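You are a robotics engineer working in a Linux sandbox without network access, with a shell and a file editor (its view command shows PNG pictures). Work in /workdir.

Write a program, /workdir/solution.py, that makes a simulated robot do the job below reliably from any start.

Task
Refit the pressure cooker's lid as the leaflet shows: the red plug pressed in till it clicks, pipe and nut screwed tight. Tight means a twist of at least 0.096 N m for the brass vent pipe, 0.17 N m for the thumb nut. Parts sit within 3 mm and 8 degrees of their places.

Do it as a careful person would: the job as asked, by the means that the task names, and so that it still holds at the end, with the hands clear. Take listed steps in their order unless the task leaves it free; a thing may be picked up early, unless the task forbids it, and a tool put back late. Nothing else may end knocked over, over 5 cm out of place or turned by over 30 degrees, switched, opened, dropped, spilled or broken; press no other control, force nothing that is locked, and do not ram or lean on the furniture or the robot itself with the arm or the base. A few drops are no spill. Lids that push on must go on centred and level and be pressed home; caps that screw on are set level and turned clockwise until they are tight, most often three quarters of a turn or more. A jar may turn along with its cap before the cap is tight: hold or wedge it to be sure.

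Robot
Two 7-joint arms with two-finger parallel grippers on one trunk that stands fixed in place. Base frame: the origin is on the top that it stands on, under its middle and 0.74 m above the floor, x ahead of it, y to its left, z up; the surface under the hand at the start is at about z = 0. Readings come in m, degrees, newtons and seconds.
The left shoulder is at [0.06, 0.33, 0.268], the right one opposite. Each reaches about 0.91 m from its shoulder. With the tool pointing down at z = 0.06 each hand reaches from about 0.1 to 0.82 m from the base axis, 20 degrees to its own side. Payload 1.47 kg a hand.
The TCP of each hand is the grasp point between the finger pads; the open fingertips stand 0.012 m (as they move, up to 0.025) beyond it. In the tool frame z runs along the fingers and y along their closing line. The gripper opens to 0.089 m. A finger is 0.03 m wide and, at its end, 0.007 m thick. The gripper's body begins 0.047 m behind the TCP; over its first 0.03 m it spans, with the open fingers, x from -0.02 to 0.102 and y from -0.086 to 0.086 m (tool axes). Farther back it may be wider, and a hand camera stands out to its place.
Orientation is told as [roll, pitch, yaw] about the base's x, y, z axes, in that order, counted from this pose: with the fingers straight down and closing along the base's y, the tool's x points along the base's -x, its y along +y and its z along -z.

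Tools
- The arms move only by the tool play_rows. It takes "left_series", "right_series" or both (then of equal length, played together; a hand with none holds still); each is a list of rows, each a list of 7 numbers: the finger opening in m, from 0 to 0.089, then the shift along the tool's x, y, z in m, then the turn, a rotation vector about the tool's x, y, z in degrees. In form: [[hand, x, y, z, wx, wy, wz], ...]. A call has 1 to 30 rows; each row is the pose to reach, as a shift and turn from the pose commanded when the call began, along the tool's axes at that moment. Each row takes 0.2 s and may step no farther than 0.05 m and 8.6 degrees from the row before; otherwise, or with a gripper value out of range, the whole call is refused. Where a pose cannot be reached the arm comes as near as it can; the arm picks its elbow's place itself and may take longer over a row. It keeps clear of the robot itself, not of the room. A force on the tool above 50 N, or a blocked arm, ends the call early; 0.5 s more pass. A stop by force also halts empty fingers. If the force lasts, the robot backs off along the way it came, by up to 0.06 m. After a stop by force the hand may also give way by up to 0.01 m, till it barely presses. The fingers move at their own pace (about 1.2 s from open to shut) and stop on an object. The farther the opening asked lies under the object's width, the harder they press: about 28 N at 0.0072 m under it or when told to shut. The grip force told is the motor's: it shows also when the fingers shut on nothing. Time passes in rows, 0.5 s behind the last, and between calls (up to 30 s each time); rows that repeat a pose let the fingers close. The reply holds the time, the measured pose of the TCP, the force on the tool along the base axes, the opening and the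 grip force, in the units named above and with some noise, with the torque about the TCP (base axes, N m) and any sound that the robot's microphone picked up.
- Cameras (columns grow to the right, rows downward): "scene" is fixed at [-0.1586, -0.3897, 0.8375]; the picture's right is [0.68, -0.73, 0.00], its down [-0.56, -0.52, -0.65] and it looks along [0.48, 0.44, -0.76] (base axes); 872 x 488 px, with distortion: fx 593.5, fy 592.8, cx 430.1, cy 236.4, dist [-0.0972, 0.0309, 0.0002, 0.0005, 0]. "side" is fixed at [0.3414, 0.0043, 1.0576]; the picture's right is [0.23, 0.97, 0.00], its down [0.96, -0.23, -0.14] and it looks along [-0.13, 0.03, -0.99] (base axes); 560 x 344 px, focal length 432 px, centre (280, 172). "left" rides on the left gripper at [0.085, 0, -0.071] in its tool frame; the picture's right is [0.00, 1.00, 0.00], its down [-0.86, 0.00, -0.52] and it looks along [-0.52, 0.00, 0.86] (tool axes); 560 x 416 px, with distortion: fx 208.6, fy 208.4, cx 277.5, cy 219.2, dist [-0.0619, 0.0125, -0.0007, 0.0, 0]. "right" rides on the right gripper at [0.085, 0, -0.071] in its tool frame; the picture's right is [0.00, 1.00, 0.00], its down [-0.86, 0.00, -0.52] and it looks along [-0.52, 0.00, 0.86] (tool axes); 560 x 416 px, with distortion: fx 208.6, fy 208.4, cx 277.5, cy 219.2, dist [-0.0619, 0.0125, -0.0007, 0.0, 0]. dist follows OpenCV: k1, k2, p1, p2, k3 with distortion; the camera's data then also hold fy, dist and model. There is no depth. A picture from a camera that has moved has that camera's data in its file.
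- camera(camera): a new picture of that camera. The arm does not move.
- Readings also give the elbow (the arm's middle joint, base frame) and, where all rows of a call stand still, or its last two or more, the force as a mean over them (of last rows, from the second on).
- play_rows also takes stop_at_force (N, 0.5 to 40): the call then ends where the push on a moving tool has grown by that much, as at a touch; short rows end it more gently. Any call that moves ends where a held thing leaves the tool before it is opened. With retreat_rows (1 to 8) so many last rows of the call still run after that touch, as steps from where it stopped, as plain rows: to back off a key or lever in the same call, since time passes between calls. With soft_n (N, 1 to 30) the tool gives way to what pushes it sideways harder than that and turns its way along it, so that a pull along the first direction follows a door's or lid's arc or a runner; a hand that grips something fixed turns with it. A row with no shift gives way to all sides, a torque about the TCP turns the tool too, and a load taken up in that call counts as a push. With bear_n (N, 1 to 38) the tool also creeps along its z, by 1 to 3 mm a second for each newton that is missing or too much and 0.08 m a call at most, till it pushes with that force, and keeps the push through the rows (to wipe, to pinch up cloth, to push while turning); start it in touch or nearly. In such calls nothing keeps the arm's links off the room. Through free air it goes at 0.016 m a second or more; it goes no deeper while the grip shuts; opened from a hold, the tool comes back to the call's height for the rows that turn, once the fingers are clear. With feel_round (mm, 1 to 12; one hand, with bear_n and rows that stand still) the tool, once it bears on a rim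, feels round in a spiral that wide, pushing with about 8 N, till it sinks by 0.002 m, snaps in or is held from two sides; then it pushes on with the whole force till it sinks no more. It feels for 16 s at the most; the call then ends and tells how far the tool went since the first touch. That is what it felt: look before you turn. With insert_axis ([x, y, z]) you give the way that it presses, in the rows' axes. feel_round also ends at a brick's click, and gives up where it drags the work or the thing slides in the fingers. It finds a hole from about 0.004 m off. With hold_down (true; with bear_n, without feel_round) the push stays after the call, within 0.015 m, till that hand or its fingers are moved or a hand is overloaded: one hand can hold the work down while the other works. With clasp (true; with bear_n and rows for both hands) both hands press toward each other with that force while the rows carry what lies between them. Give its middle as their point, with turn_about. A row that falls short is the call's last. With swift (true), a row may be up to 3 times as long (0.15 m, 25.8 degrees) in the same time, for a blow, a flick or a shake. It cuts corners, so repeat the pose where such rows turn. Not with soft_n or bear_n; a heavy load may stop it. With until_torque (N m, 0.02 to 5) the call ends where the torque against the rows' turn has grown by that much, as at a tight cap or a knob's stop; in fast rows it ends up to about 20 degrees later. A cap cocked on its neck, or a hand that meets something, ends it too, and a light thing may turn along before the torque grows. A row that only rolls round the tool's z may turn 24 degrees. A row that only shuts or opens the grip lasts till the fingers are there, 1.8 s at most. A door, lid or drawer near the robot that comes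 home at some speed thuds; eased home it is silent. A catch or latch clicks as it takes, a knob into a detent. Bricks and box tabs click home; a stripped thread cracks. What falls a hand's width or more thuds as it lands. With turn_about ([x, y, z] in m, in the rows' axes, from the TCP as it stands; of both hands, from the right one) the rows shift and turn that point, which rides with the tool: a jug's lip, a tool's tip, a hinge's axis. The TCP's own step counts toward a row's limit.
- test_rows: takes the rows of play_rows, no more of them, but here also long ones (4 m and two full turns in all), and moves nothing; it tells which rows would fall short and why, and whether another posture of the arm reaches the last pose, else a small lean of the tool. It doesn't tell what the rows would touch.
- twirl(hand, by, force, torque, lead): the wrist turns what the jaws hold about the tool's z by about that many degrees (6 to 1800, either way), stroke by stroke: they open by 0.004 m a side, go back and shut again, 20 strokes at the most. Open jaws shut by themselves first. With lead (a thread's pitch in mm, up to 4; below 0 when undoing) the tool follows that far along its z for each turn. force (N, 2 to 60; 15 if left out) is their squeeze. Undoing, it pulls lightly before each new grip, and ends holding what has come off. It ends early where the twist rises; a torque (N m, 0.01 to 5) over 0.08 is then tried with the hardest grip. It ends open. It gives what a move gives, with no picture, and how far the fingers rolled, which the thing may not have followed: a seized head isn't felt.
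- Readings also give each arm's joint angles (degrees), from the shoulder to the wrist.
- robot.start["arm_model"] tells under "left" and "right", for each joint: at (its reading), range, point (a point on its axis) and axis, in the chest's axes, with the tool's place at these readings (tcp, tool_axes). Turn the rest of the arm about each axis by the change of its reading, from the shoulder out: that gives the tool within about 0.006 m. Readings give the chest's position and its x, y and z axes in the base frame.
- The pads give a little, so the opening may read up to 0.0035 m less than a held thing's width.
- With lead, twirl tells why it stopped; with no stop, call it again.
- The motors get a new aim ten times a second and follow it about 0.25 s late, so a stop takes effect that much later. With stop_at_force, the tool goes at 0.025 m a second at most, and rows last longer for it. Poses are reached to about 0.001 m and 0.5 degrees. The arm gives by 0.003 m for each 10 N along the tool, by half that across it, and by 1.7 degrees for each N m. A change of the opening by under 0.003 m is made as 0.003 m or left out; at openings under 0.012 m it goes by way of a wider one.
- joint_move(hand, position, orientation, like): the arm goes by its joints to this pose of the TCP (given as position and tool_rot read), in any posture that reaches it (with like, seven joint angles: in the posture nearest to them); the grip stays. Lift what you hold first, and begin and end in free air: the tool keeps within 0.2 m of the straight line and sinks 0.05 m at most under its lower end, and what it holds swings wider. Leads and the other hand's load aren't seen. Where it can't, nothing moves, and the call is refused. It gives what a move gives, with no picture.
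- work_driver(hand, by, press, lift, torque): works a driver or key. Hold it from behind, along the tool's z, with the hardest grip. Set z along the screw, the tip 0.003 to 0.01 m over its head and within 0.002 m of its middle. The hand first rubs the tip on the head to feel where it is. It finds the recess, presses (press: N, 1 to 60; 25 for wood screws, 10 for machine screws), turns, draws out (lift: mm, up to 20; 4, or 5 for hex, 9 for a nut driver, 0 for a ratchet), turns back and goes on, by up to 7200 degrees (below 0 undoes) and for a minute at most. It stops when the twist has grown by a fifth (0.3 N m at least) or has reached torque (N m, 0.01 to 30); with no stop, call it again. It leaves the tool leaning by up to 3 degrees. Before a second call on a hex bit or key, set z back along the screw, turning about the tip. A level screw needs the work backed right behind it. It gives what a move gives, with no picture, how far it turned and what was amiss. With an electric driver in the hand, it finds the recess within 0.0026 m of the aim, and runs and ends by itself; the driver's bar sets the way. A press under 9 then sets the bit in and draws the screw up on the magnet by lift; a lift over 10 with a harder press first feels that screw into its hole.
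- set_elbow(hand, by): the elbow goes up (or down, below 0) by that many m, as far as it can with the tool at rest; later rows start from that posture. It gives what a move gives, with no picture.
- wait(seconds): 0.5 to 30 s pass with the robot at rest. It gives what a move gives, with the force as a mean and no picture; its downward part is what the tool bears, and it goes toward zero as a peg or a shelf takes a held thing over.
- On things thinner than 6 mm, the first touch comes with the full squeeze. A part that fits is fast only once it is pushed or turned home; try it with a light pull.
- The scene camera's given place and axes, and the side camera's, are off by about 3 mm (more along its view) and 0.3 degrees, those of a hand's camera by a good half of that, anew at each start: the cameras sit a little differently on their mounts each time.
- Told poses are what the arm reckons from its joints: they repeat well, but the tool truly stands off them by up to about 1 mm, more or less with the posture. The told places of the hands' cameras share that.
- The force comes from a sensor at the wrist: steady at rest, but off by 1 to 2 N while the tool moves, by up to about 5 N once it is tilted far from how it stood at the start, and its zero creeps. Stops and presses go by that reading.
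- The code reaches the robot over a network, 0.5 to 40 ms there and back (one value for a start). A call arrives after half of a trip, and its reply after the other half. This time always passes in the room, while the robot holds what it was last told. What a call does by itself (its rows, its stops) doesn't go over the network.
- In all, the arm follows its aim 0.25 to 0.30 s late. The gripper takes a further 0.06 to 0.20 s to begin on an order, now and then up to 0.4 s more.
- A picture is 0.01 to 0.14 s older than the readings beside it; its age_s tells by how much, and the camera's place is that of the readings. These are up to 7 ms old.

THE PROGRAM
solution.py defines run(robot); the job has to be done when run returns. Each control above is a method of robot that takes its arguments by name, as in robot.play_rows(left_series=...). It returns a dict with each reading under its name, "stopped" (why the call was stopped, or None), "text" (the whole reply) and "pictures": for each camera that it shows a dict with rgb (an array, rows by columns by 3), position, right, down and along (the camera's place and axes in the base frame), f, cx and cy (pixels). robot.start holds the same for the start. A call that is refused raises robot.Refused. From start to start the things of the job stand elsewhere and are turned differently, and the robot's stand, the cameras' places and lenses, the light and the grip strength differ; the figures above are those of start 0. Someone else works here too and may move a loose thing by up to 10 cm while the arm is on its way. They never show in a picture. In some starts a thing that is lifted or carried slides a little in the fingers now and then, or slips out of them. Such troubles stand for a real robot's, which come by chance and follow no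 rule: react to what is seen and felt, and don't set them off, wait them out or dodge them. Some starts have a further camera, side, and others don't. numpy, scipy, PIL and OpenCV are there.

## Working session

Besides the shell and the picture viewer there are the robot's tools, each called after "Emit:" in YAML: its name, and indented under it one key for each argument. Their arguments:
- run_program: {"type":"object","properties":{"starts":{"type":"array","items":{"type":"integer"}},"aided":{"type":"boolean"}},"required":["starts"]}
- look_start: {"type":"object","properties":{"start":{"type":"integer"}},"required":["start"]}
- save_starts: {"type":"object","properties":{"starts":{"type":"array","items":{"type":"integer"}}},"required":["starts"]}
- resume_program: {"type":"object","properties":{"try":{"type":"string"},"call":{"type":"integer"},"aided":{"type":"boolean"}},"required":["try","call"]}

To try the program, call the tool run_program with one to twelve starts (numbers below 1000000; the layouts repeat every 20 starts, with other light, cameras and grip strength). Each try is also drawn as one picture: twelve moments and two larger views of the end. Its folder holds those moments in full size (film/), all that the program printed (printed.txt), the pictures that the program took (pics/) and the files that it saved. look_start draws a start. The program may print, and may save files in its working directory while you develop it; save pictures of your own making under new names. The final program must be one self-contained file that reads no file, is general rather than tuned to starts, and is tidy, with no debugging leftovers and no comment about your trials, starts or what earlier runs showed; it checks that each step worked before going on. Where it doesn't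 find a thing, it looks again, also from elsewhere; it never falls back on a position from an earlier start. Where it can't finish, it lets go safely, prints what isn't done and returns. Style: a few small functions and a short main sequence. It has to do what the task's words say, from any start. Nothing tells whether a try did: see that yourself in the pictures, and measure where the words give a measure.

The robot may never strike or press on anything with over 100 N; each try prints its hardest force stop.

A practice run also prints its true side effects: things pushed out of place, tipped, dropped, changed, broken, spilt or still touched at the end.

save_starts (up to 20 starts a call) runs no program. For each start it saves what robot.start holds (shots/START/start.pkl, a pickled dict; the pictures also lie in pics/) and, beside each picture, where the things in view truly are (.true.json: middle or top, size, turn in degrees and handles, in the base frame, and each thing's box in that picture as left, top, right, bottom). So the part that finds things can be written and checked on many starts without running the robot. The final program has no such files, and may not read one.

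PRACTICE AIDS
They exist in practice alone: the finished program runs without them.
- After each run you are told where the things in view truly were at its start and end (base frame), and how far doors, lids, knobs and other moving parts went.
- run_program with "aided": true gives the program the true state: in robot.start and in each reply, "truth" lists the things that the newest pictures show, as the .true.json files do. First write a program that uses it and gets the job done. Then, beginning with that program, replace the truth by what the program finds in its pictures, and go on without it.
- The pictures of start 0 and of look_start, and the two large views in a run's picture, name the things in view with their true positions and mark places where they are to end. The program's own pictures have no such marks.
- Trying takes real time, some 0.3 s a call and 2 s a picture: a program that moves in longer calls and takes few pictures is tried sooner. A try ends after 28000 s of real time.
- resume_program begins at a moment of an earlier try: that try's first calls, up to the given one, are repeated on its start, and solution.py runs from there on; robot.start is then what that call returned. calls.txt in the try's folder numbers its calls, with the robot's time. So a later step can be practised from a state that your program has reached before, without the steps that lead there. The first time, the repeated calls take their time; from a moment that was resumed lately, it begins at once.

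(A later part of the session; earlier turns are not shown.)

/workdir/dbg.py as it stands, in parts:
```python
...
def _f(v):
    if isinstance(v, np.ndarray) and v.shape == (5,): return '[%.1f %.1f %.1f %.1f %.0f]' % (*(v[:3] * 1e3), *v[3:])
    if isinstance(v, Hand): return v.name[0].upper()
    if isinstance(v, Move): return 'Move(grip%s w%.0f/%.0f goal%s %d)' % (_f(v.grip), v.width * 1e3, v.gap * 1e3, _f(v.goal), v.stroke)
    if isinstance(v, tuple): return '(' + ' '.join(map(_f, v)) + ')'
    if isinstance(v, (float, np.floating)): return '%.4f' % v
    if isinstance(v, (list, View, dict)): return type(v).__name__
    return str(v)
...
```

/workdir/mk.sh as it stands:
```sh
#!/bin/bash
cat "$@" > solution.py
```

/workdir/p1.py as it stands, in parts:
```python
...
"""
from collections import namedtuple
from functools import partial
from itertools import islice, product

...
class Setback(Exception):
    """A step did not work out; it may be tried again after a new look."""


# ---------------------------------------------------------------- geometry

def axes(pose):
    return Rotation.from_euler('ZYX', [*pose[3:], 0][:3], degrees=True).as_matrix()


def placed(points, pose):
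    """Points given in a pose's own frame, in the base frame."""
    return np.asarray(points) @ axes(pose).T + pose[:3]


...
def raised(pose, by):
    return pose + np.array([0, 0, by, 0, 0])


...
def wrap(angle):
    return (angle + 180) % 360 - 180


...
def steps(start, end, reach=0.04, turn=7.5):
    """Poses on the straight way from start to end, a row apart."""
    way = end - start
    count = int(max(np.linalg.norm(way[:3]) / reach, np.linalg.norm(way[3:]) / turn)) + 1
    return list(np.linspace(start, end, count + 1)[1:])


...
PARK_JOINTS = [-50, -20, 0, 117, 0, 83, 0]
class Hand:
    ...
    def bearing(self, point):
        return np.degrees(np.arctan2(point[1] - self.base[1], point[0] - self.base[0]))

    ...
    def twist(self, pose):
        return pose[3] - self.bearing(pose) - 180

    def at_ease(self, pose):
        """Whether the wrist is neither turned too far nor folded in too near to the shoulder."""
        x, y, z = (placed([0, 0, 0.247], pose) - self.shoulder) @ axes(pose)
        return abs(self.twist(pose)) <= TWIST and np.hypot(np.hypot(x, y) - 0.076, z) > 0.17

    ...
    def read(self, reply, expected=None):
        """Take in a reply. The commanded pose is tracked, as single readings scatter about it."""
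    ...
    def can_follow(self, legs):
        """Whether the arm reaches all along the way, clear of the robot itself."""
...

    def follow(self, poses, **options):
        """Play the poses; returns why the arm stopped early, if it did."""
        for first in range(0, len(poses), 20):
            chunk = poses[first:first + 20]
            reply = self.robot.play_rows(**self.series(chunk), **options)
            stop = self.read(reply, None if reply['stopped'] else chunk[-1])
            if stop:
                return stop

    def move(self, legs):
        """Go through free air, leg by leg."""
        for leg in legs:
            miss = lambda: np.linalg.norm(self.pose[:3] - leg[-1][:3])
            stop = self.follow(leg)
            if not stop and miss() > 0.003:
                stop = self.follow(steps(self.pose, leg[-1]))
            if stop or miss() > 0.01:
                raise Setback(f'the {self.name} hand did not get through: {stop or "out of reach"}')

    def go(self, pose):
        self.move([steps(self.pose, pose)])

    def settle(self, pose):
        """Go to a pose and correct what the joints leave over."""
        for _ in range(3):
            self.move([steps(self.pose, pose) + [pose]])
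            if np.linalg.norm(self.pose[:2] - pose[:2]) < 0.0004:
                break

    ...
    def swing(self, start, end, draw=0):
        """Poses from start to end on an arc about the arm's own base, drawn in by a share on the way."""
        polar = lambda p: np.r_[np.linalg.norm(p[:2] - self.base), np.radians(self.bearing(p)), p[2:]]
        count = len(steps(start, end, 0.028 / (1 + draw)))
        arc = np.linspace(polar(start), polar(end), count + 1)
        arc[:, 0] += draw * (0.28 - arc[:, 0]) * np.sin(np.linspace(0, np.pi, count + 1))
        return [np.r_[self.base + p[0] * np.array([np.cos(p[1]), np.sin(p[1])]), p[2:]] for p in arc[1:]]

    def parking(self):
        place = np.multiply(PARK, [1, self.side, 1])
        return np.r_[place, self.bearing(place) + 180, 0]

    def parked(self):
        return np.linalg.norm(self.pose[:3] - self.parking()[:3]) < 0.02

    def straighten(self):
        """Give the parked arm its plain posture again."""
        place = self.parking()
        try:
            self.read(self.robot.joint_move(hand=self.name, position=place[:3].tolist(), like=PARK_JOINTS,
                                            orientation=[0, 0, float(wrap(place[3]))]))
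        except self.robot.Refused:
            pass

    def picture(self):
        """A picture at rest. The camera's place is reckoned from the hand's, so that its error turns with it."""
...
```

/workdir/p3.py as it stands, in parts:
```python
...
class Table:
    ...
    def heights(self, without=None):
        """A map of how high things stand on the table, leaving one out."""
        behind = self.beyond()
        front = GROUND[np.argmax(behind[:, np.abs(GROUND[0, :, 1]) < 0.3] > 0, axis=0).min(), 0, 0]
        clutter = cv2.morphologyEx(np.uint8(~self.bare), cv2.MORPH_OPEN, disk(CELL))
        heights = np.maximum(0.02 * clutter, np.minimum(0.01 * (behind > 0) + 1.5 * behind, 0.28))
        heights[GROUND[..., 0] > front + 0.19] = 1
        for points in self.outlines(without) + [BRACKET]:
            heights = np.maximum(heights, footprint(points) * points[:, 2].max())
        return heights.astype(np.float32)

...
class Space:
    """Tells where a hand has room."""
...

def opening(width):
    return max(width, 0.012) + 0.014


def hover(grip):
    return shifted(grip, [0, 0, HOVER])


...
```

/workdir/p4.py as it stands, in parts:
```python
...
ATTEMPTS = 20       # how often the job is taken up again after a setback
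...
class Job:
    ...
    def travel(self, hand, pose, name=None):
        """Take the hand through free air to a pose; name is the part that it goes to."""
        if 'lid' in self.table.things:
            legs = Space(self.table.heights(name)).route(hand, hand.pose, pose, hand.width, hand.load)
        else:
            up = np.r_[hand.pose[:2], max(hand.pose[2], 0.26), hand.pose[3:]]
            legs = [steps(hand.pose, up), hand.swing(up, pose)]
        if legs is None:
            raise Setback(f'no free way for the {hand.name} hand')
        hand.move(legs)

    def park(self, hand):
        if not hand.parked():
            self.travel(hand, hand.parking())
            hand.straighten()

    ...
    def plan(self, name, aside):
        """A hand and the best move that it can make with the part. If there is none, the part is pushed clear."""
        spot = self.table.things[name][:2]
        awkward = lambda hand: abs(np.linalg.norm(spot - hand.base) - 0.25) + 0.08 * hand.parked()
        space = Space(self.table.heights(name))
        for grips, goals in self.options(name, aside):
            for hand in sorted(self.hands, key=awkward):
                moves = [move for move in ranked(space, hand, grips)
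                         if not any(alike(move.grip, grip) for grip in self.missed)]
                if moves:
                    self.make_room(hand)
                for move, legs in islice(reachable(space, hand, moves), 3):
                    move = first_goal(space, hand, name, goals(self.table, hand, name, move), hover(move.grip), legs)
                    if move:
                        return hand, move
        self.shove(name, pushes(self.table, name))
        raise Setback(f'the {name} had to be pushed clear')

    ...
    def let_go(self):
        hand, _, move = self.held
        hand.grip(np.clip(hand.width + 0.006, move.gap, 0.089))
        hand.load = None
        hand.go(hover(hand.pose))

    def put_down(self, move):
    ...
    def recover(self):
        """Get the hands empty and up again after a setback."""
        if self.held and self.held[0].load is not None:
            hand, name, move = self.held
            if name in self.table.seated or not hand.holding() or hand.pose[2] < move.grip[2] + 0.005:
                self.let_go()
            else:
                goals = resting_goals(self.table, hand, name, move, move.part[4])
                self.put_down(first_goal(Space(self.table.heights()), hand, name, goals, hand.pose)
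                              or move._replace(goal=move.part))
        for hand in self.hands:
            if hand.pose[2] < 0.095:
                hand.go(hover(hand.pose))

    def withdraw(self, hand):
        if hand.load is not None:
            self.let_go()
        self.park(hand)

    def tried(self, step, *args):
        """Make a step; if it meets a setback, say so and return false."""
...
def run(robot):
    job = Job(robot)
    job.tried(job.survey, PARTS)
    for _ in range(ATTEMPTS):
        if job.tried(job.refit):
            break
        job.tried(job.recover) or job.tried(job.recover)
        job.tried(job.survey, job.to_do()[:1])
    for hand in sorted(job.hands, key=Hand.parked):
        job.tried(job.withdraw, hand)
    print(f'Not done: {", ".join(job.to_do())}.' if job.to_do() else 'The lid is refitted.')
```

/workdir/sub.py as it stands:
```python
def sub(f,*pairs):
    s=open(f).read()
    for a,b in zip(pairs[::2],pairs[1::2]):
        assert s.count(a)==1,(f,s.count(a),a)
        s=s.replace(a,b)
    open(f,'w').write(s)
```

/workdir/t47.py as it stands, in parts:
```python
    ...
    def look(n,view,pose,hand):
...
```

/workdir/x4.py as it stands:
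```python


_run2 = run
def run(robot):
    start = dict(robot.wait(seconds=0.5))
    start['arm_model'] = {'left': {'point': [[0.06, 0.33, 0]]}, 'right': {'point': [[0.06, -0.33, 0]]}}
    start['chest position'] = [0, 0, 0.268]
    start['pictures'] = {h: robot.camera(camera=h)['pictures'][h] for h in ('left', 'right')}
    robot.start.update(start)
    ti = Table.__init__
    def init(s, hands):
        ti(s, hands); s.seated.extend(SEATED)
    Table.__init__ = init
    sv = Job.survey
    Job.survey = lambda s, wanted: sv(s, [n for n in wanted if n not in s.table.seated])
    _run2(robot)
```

Emit:
resume_program:
  try: "040_start96"
  call: 141

```text
start 96: the program ran to its end; ended at 209 s after 7 calls; force stops 0; side effects: none; picture: runs/042_start96/film.png
truly, at the start (base frame, m): small cooker lid middle [0.266, -0.019, 0.03], turned -101.0 degrees; yellow pressure pin middle [0.442, 0.013, 0.011], turned 69.0 degrees; valve weight middle [0.316, 0.31, 0.016], turned -19.0 degrees; black lid handle middle [0.268, -0.257, 0.008], turned 179.0 degrees; red safety plug middle [0.241, -0.158, 0.01], turned 146.0 degrees; brass vent pipe middle [0.168, 0.128, 0.01], turned 154.0 degrees; thumb nut middle [0.408, -0.146, 0.007], turned -11.0 degrees; valve board middle [0.23, 0.22, 0.009], turned -90.0 degrees; leaflet middle [0.584, -0.05, 0.133], turned -90.0 degrees
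truly, at the end (base frame, m): small cooker lid middle [0.268, -0.018, 0.03], turned -102.0 degrees; yellow pressure pin middle [0.305, 0.011, 0.038], turned 79.0 degrees; valve weight middle [0.316, 0.31, 0.016], turned -19.0 degrees; black lid handle middle [0.268, -0.257, 0.008], turned 179.0 degrees; red safety plug middle [0.246, 0.023, 0.038], turned 159.0 degrees; brass vent pipe middle [0.168, 0.128, 0.01], turned 154.0 degrees; thumb nut middle [0.408, -0.146, 0.007], turned -11.0 degrees; valve board middle [0.23, 0.22, 0.009], turned -90.0 degrees
[  0.0925   0.162    0.0782 156.      49.7   ] [89.6, 40.2, 17.5, 93.9, -46.3, 89.3, 149.6]
every row is in reach
rows [[ 0.0259  0.0198 -0.     -0.0168 -0.1    -0.     -0.    ]
 [ 0.0259  0.0395 -0.0001 -0.0335 -0.1    -0.     -0.    ]]
['time: 207.9', 'right_position: [0.0919, 0.162, 0.1301]', 'right_tool_rot: [-0.1, 49.7, 156.0]', 'right_wrist_force: [0.0, -0.3, -0.2]', 'right_moment: [0.04, -0.04, 0.02]', 'right_finger_gap: 0.0259', 'right_gripper_force: 0.1', 'right_joint angles: [89.5, 35.0, 18.2, 93.3, -44.8, 93.4, 146.0]', 'right_elbow: [0.0461, -0.121, 0.4799]', "right joints allow a turn about the tool's z of: [30.0, -20.0]", 'chest position: [0.0, -0.0, 0.268]', 'chest axes: [[1.0, 0.0, 0.0], [0.0, 1.0, 0.0], [0.0, 0.0, 1.0]]']
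rows [[ 0.0259  0.0305 -0.0084  0.0247 -0.6976 -1.6565  0.5791]
 [ 0.0259  0.061  -0.0136  0.0493 -1.3435 -3.3127  1.1774]
 [ 0.0259  0.0915 -0.0156  0.074  -1.9723 -4.9686  1.7946]]
['time: 208.6', 'right_position: [0.0967, 0.1611, 0.1308]', 'right_tool_rot: [-0.1, 49.7, 156.0]', 'right_wrist_force: [0.1, -0.3, -0.1]', 'right_moment: [0.03, -0.02, 0.02]', 'right_finger_gap: 0.0259', 'right_gripper_force: 0.1', 'right_joint angles: [89.1, 34.6, 18.0, 93.8, -44.9, 93.1, 145.8]', 'right_elbow: [0.047, -0.1219, 0.4809]', 'right hand out of reach, approached as far as the arm can: row 1 (row 1: the arm would meet the other arm; short by 0.035 m and 2.0 degrees)', "right joints allow a turn about the tool's z of: [30.0, -10.0]", 'chest position: [0.0, -0.0, 0.268]', 'chest axes: [[1.0, 0.0, 0.0], [0.0, 1.0, 0.0], [0.0, 0.0, 1.0]]']
rows [[  0.0259   0.4819   0.3605   0.3307 -10.1207 -34.4714  15.8845]
 [  0.0259   0.4895   0.3931   0.3283 -10.3718 -36.0811  16.8159]
 [  0.0259   0.4954   0.4255   0.3239 -10.6    -37.6862  17.7612]]
row 1 steps farther than a row can; nothing moved
```

```bash
cd /workdir
cat > x7.py <<'E'


def run(robot):
    np.set_printoptions(precision=3, suppress=True)
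    start = dict(robot.wait(seconds=0.5))
    start['arm_model'] = {'left': {'point': [[0.06, 0.33, 0]]}, 'right': {'point': [[0.06, -0.33, 0]]}}
    start['chest position'] = [0, 0, 0.268]
    start['pictures'] = {h: robot.camera(camera=h)['pictures'][h] for h in ('left', 'right')}
    robot.start.update(start)
    name = max(('left', 'right'), key=lambda n: abs(start[n + '_tool_rot'][1]))
    h = Hand(robot, name)
    def fold(pose):
        x, y, z = (placed([0, 0, 0.247], pose) - h.shoulder) @ axes(pose)
        return np.hypot(np.hypot(x, y) - 0.076, z)
    print(h.pose, start[name + '_joint angles'], fold(h.pose))
    up = np.r_[h.pose[:2], max(.13, h.pose[2]), h.pose[3:]]
    for z in (0.2, 0.3):
        for r in (0, 0.08, 0.16):
            out = []
            for a in range(0, 360, 45) if r else [0]:
                via = np.r_[up[:2] + r * np.array([np.cos(np.radians(a)), np.sin(np.radians(a))]), z, up[3], 0]
                legs = [steps(h.pose, up), steps(up, via)]
                out.append('%d:%s %.3f' % (a, 'OK' if h.can_follow(legs) else '--', min(map(fold, sum(legs, [])))))
            print(z, r, out)
    for z in (0.13, 0.2, 0.3):
        up = np.r_[h.pose[:2], max(z, h.pose[2]), h.pose[3:]]
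        for end in (h.parking(), np.r_[0.27, 0.22 * h.side, 0.26, h.bearing([.27, .22 * h.side]) + 180 + (135 if h.twist(h.pose) > 0 else -135), 0]):
            legs = [steps(h.pose, up), h.swing(up, np.r_[end[:2], max(z, end[2]), end[3:]])]
            print(z, end, h.can_follow(legs), min(map(fold, sum(legs, []))))
E
./mk.sh p1.py x7.py
```

```text
(no output)
```

Emit:
resume_program:
  try: "040_start96"
  call: 141

```text
start 96: the program ran to its end; ended at 207 s after 43 calls; force stops 0; side effects: none; picture: runs/043_start96/film.png
truly, at the start (base frame, m): small cooker lid middle [0.266, -0.019, 0.03], turned -101.0 degrees; yellow pressure pin middle [0.442, 0.013, 0.011], turned 69.0 degrees; valve weight middle [0.316, 0.31, 0.016], turned -19.0 degrees; black lid handle middle [0.268, -0.257, 0.008], turned 179.0 degrees; red safety plug middle [0.241, -0.158, 0.01], turned 146.0 degrees; brass vent pipe middle [0.168, 0.128, 0.01], turned 154.0 degrees; thumb nut middle [0.408, -0.146, 0.007], turned -11.0 degrees; valve board middle [0.23, 0.22, 0.009], turned -90.0 degrees; leaflet middle [0.584, -0.05, 0.133], turned -90.0 degrees
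truly, at the end (base frame, m): small cooker lid middle [0.268, -0.018, 0.03], turned -102.0 degrees; yellow pressure pin middle [0.305, 0.011, 0.038], turned 79.0 degrees; valve weight middle [0.316, 0.31, 0.016], turned -19.0 degrees; black lid handle middle [0.268, -0.257, 0.008], turned 179.0 degrees; red safety plug middle [0.246, 0.023, 0.038], turned 159.0 degrees; brass vent pipe middle [0.168, 0.128, 0.01], turned 154.0 degrees; thumb nut middle [0.408, -0.146, 0.007], turned -11.0 degrees; valve board middle [0.23, 0.22, 0.009], turned -90.0 degrees
[  0.093   0.162   0.078 156.     49.7  ] [89.6, 40.2, 17.5, 93.9, -46.3, 89.3, 149.6] 0.5188791209286862
0.2 0 ['0:-- 0.454']
0.2 0.08 ['0:-- 0.465', '45:-- 0.507', '90:-- 0.519', '135:-- 0.506', '180:-- 0.455', '225:OK 0.402', '270:OK 0.382', '315:-- 0.410']
0.2 0.16 ['0:-- 0.475', '45:-- 0.519', '90:-- 0.519', '135:-- 0.519', '180:OK 0.468', '225:-- 0.359', '270:OK 0.314', '315:-- 0.375']
0.3 0 ['0:-- 0.498']
0.3 0.08 ['0:-- 0.495', '45:-- 0.517', '90:-- 0.519', '135:-- 0.519', '180:-- 0.503', '225:OK 0.456', '270:-- 0.438', '315:-- 0.460']
0.3 0.16 ['0:-- 0.493', '45:-- 0.519', '90:-- 0.519', '135:-- 0.519', '180:OK 0.515', '225:-- 0.418', '270:OK 0.380', '315:-- 0.428']
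0.13 [  0.3    -0.62    0.35  129.611   0.   ] False 0.35843001003505454
0.13 [ 0.27  -0.22   0.26  72.646  0.   ] False 0.28820662803441166
0.2 [  0.3    -0.62    0.35  129.611   0.   ] False 0.3763702945161664
0.2 [ 0.27  -0.22   0.26  72.646  0.   ] False 0.28820662803441166
0.3 [  0.3    -0.62    0.35  129.611   0.   ] False 0.4035033473768467
0.3 [ 0.27  -0.22   0.26  72.646  0.   ] False 0.32215378384083226
```

Emit:
resume_program:
  try: "040_start86"
  call: 196

```text
start 86: the program ran to its end; ended at 308 s after 43 calls; force stops 0; side effects: none; picture: runs/044_start86/film.png
truly, at the start (base frame, m): small cooker lid middle [0.175, -0.117, 0.03], turned -178.0 degrees; yellow pressure pin middle [0.458, 0.066, 0.011], turned 92.0 degrees; valve weight middle [0.134, 0.027, 0.016], turned -178.0 degrees; black lid handle middle [0.369, -0.182, 0.008], turned -146.0 degrees; red safety plug middle [0.311, -0.044, 0.01], turned 12.0 degrees; brass vent pipe middle [0.284, 0.351, 0.01], turned -168.0 degrees; thumb nut middle [0.415, -0.062, 0.007], turned 9.0 degrees; leaflet middle [0.618, -0.061, 0.133], turned -92.0 degrees; valve board middle [0.28, 0.22, 0.009], turned -90.0 degrees
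truly, at the end (base frame, m): small cooker lid middle [0.175, -0.119, 0.03], turned -178.0 degrees; yellow pressure pin middle [0.205, 0.104, 0.007], turned 56.0 degrees; valve weight middle [0.134, 0.027, 0.016], turned -178.0 degrees; black lid handle middle [0.369, -0.182, 0.008], turned -146.0 degrees; red safety plug middle [0.21, -0.088, 0.038], turned 2.0 degrees; brass vent pipe middle [0.284, 0.351, 0.01], turned -168.0 degrees; thumb nut middle [0.415, -0.062, 0.007], turned 9.0 degrees; valve board middle [0.28, 0.22, 0.009], turned -90.0 degrees; leaflet middle [0.618, -0.061, 0.133], turned -92.0 degrees
[  0.24    0.082   0.131 146.5    59.2  ] [52.0, -42.7, 13.8, 181.0, -120.2, 22.5, 146.1] 0.07823242106334863
0.2 0 ['0:OK 0.078']
0.2 0.08 ['0:OK 0.078', '45:OK 0.077', '90:-- 0.072', '135:-- 0.072', '180:-- 0.077', '225:OK 0.078', '270:OK 0.078', '315:OK 0.078']
0.2 0.16 ['0:OK 0.078', '45:OK 0.074', '90:-- 0.058', '135:-- 0.062', '180:-- 0.075', '225:OK 0.078', '270:OK 0.078', '315:OK 0.078']
0.3 0 ['0:OK 0.078']
0.3 0.08 ['0:OK 0.078', '45:OK 0.076', '90:-- 0.071', '135:-- 0.071', '180:-- 0.077', '225:OK 0.078', '270:OK 0.078', '315:OK 0.078']
0.3 0.16 ['0:OK 0.078', '45:OK 0.073', '90:-- 0.061', '135:-- 0.062', '180:-- 0.075', '225:OK 0.078', '270:OK 0.078', '315:OK 0.078']
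0.13 [  0.3     0.62    0.35  230.389   0.   ] True 0.07823242106334863
0.13 [  0.27    0.22    0.26  287.354   0.   ] False 0.07823242106334863
0.2 [  0.3     0.62    0.35  230.389   0.   ] False 0.07001160425091532
0.2 [  0.27    0.22    0.26  287.354   0.   ] False 0.07001160425091532
0.3 [  0.3     0.62    0.35  230.389   0.   ] False 0.07007377868915086
0.3 [  0.27    0.22    0.26  287.354   0.   ] False 0.07007377868915086
```

```bash
cd /workdir && python3 - <<'E'
from sub import sub
sub('p1.py', '''    """A step did not work out; it may be tried again after a new look."""
''', '''    """A step did not work out; it may be tried again after a new look."""


class OutOfReach(Setback):
    """The arm fell short of a pose without touching anything."""
''',
'''    def follow(self, poses, **options):
        """Play the poses; returns why the arm stopped early, if it did."""''',
'''    def miss(self, pose):
        return np.linalg.norm(self.pose[:3] - pose[:3])

    def follow(self, poses, **options):
        """Play the poses as far as the arm reaches; returns what stopped it, if anything did."""''',
'''            if stop:
                return stop
''', '''            if stop or self.miss(chunk[-1]) > 0.01:
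                return stop
''',
'''            miss = lambda: np.linalg.norm(self.pose[:3] - leg[-1][:3])
            stop = self.follow(leg)
            if not stop and miss() > 0.003:
                stop = self.follow(steps(self.pose, leg[-1]))
            if stop or miss() > 0.01:
                raise Setback(f'the {self.name} hand did not get through: {stop or "out of reach"}')
''', '''            stop = self.follow(leg)
            if not stop and self.miss(leg[-1]) > 0.003:
                stop = self.follow(steps(self.pose, leg[-1]))
            if stop:
                raise Setback(stop)
            if self.miss(leg[-1]) > 0.01:
                raise OutOfReach(f'the {self.name} hand fell short')
''',
'''    def settle(self, pose):''', '''    def back_off(self):
        """Draw back along the fingers, unless they are up in the air."""
        if self.pose[2] < (0.065 if abs(self.pose[4]) > 25 else 0.11):
            self.go(hover(self.pose))

    def settle(self, pose):''',
'''        return np.linalg.norm(self.pose[:3] - self.parking()[:3]) < 0.02
''', '''        return self.miss(self.parking()) < 0.02
''',
'''        """Give the parked arm its plain posture again."""''', '''        """Go by the joints into the plain posture at the parking place."""''')
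sub('p3.py', '''        """A map of how high things stand on the table, leaving one out."""
''', '''        """A map of how high things stand on the table, leaving one out; ample all over till the lid is found."""
        if 'lid' not in self.things:
            return np.full(self.bare.shape, 0.15, np.float32)
''',
'''

def opening(width):''', '''
    def ways(self, hand, end):
        """Routes from wherever the hand is by then: the plain one, then others by way of an upright pose nearby."""
        route = partial(self.route, hand, gap=hand.width, load=hand.load)
        yield route(hand.pose, end)
        for reach, way in product((0.08, 0.16), np.radians(range(0, 360, 45))):
            x, y, z, yaw, _ = hand.pose
            via = np.array([x + reach * np.cos(way), y + reach * np.sin(way), max(z, 0.2), yaw, 0])
            there, onward = route(hand.pose, via), route(via, end)
            yield hand.at_ease(via) and there and onward and there + onward


def opening(width):''')
sub('p4.py', '''        if 'lid' in self.table.things:
            legs = Space(self.table.heights(name)).route(hand, hand.pose, pose, hand.width, hand.load)
        else:
            up = np.r_[hand.pose[:2], max(hand.pose[2], 0.26), hand.pose[3:]]
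            legs = [steps(hand.pose, up), hand.swing(up, pose)]
        if legs is None:
            raise Setback(f'no free way for the {hand.name} hand')
        hand.move(legs)
''', '''        space = Space(self.table.heights(name))
        for legs in filter(hand.can_follow, filter(None, space.ways(hand, pose))):
            with suppress(OutOfReach):
                return hand.move(legs)
        legs = next(space.ways(hand, pose))
        if legs is None:
            raise Setback(f'no free way for the {hand.name} hand')
        hand.move(legs)
''',
'''        hand.load = None
        hand.go(hover(hand.pose))
''', '''        hand.load = None
        hand.back_off()
''',
'''        """Get the hands empty and up again after a setback."""''', '''        """Get the hands empty after a setback."""''',
'''        for hand in self.hands:
            if hand.pose[2] < 0.095:
                hand.go(hover(hand.pose))

    def withdraw(self, hand):
        if hand.load is not None:
            self.let_go()
        self.park(hand)
''', '''
    def withdraw(self):
        """Park the hands, empty; one that cannot follow any route rises and goes by its joints."""
        for hand in sorted(self.hands, key=Hand.parked):
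            self.tried(hand.back_off if hand.load is None else self.let_go)
            if not self.tried(self.park, hand):
                hand.follow(steps(hand.pose, raised(hand.pose, max(0.3 - hand.pose[2], 0))))
                hand.straighten()
''',
'''        job.tried(job.recover) or job.tried(job.recover)
''', '''        job.tried(job.recover) or job.tried(job.recover)
        job.tried(job.withdraw)
''',
'''    for hand in sorted(job.hands, key=Hand.parked):
        job.tried(job.withdraw, hand)
''', '''    job.tried(job.withdraw)
''')
sub('p1.py', 'from collections import namedtuple\n', 'from collections import namedtuple\nfrom contextlib import suppress\n',
'''        try:
            self.read(self.robot.joint_move(hand=self.name, position=place[:3].tolist(), like=PARK_JOINTS,
                                            orientation=[0, 0, float(wrap(place[3]))]))
        except self.robot.Refused:
            pass
''', '''        with suppress(self.robot.Refused):
            self.read(self.robot.joint_move(hand=self.name, position=place[:3].tolist(), like=PARK_JOINTS,
                                            orientation=[0, 0, float(wrap(place[3]))]))
''')
E
grep -n "def recover" -A32 p4.py
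```

```text
452:    def recover(self):
453-        """Get the hands empty after a setback."""
454-        if self.held and self.held[0].load is not None:
455-            hand, name, move = self.held
456-            if name in self.table.seated or not hand.holding() or hand.pose[2] < move.grip[2] + 0.005:
457-                self.let_go()
458-            else:
459-                goals = resting_goals(self.table, hand, name, move, move.part[4])
460-                self.put_down(first_goal(Space(self.table.heights()), hand, name, goals, hand.pose)
461-                              or move._replace(goal=move.part))
462-
463-    def withdraw(self):
464-        """Park the hands, empty; one that cannot follow any route rises and goes by its joints."""
465-        for hand in sorted(self.hands, key=Hand.parked):
466-            self.tried(hand.back_off if hand.load is None else self.let_go)
467-            if not self.tried(self.park, hand):
468-                hand.follow(steps(hand.pose, raised(hand.pose, max(0.3 - hand.pose[2], 0))))
469-                hand.straighten()
470-
471-    def tried(self, step, *args):
472-        """Make a step; if it meets a setback, say so and return false."""
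473-        try:
474-            step(*args)
475-        except (Setback, self.robot.Refused) as setback:
476-            print(f'Setback: {setback}')
477-            return False
478-        return True
479-
480-
481-def run(robot):
482-    job = Job(robot)
483-    job.tried(job.survey, PARTS)
484-    for _ in range(ATTEMPTS):
```

```bash
cd /workdir && cat > x5.py <<'E'
SEATED = ['plug']; ATTEMPTS = 0
_mv = Hand.move
def _mvw(s, legs):
    _mv(s, legs)
    if len(legs) > 1: print(s.name, [_f(l[-1]) for l in legs])
Hand.move = _mvw
_rd = Hand.read
def _rdw(s, r, e=None):
    s.J = r[s.name + '_joint angles']; return _rd(s, r, e)
Hand.read = _rdw
_st = Hand.straighten
def _stw(s): print('before', s.J); _st(s); print('after', s.J)
Hand.straighten = _stw
E
./mk.sh p1.py p2.py p3.py p4.py dbg.py x4.py x5.py; python3 -c "import solution"
```

```text
(no output)
```

Emit:
resume_program:
  try: "040_start96"
  call: 141

```text
start 96: the program ran to its end; ended at 427 s after 153 calls; force stops 0; side effects: none; picture: runs/045_start96/film.png
truly, at the start (base frame, m): small cooker lid middle [0.266, -0.019, 0.03], turned -101.0 degrees; yellow pressure pin middle [0.442, 0.013, 0.011], turned 69.0 degrees; valve weight middle [0.316, 0.31, 0.016], turned -19.0 degrees; black lid handle middle [0.268, -0.257, 0.008], turned 179.0 degrees; red safety plug middle [0.241, -0.158, 0.01], turned 146.0 degrees; brass vent pipe middle [0.168, 0.128, 0.01], turned 154.0 degrees; thumb nut middle [0.408, -0.146, 0.007], turned -11.0 degrees; valve board middle [0.23, 0.22, 0.009], turned -90.0 degrees; leaflet middle [0.584, -0.05, 0.133], turned -90.0 degrees
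truly, at the end (base frame, m): small cooker lid middle [0.268, -0.018, 0.03], turned -102.0 degrees; yellow pressure pin middle [0.305, 0.011, 0.038], turned 79.0 degrees; valve weight middle [0.316, 0.31, 0.016], turned -19.0 degrees; black lid handle middle [0.268, -0.257, 0.008], turned 179.0 degrees; red safety plug middle [0.246, 0.023, 0.038], turned 159.0 degrees; brass vent pipe middle [0.168, 0.128, 0.01], turned 154.0 degrees; thumb nut middle [0.408, -0.146, 0.007], turned -11.0 degrees
right ['[92.7 162.1 210.0 156.0 50]', '[36.1 105.5 210.0 156.0 0]', '[36.1 105.5 200.0 156.0 0]', '[270.0 -220.0 260.0 72.6 0]']
before [42.8, -57.6, -52.8, 112.1, -44.1, 105.8, 43.1]
after [-49.3, -19.6, -1.0, 116.6, -0.2, 83.1, 0.1]
before [-79.3, -21.5, 23.3, 116.2, 8.4, 83.8, -7.8]
after [-49.7, -19.6, -0.5, 116.6, -0.3, 83.0, 0.4]
before [-28.2, -20.8, -17.9, 116.6, -6.5, 83.3, 6.3]
after [-49.4, -19.7, -0.6, 116.7, -0.4, 82.9, 0.5]
before [-62.4, -19.5, 9.7, 116.3, 3.5, 83.3, -3.7]
after [-50.5, -19.5, 0.0, 116.4, 0.2, 83.3, -0.3]
Setback: not found: pin
before [-28.3, -20.9, -17.7, 116.6, -6.5, 83.4, 6.4]
after [-49.2, -19.7, -0.8, 116.7, -0.5, 82.9, 0.6]
Not done: pin, pipe, weight, handle, nut.
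END calls 150 tests 41 t 428 real 292 cpu 47
```

Emit:
resume_program:
  try: "040_start86"
  call: 196

```text
start 86: the program ran to its end; ended at 316 s after 43 calls; force stops 0; side effects: none; picture: runs/046_start86/film.png
truly, at the start (base frame, m): small cooker lid middle [0.175, -0.117, 0.03], turned -178.0 degrees; yellow pressure pin middle [0.458, 0.066, 0.011], turned 92.0 degrees; valve weight middle [0.134, 0.027, 0.016], turned -178.0 degrees; black lid handle middle [0.369, -0.182, 0.008], turned -146.0 degrees; red safety plug middle [0.311, -0.044, 0.01], turned 12.0 degrees; brass vent pipe middle [0.284, 0.351, 0.01], turned -168.0 degrees; thumb nut middle [0.415, -0.062, 0.007], turned 9.0 degrees; leaflet middle [0.618, -0.061, 0.133], turned -92.0 degrees; valve board middle [0.28, 0.22, 0.009], turned -90.0 degrees
truly, at the end (base frame, m): small cooker lid middle [0.175, -0.119, 0.03], turned -178.0 degrees; yellow pressure pin middle [0.205, 0.104, 0.007], turned 56.0 degrees; valve weight middle [0.134, 0.027, 0.016], turned -178.0 degrees; black lid handle middle [0.369, -0.182, 0.008], turned -146.0 degrees; red safety plug middle [0.21, -0.088, 0.038], turned 2.0 degrees; brass vent pipe middle [0.284, 0.351, 0.01], turned -168.0 degrees; thumb nut middle [0.415, -0.062, 0.007], turned 9.0 degrees
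Setback: the left hand fell short
Setback: the left hand fell short
before [51.4, -44.1, 13.8, 181.2, -119.1, 21.3, 144.4]
after [-49.1, -19.6, -1.0, 116.5, -0.5, 83.2, 0.3]
Not done: pin, pipe, weight, handle, nut.
END calls 40 tests 34 t 316 real 25 cpu 1
```

```bash
cd /workdir && python3 - <<'E'
from sub import sub
sub('p1.py', '''        self.move([steps(self.pose, pose)])
''', '''        self.move([steps(np.r_[self.pose, self.bank], np.r_[pose, 0])])
''')
sub('p3.py', '''        for reach, way in product((0.08, 0.16), np.radians(range(0, 360, 45))):
            x, y, z, yaw, _ = hand.pose
            via = np.array([x + reach * np.cos(way), y + reach * np.sin(way), max(z, 0.2), yaw, 0])
''', '''        x, y, z, yaw, _ = hand.pose
        vias = [np.array([x + reach * np.cos(way), y + reach * np.sin(way), max(z, 0.2), yaw, 0])
                for reach, way in product((0.08, 0.16), np.radians(range(0, 360, 45)))]
        for via in sorted(vias, key=lambda via: 2 * hand.miss(via) + np.linalg.norm(via[:3] - end[:3])):
''')
sub('p4.py', '''                hand.follow(steps(hand.pose, raised(hand.pose, max(0.3 - hand.pose[2], 0))))
''', '''                self.tried(hand.go, raised(hand.pose, max(0.3 - hand.pose[2], 0)))
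''')
E
echo 'MOST_TURN = 4' > x8.py; ./mk.sh p1.py p2.py p3.py p4.py dbg.py x8.py; python3 -c "import solution"; mkdir -p bak7 && cp p?.py dbg.py bak7/
```

```text
(no output)
```

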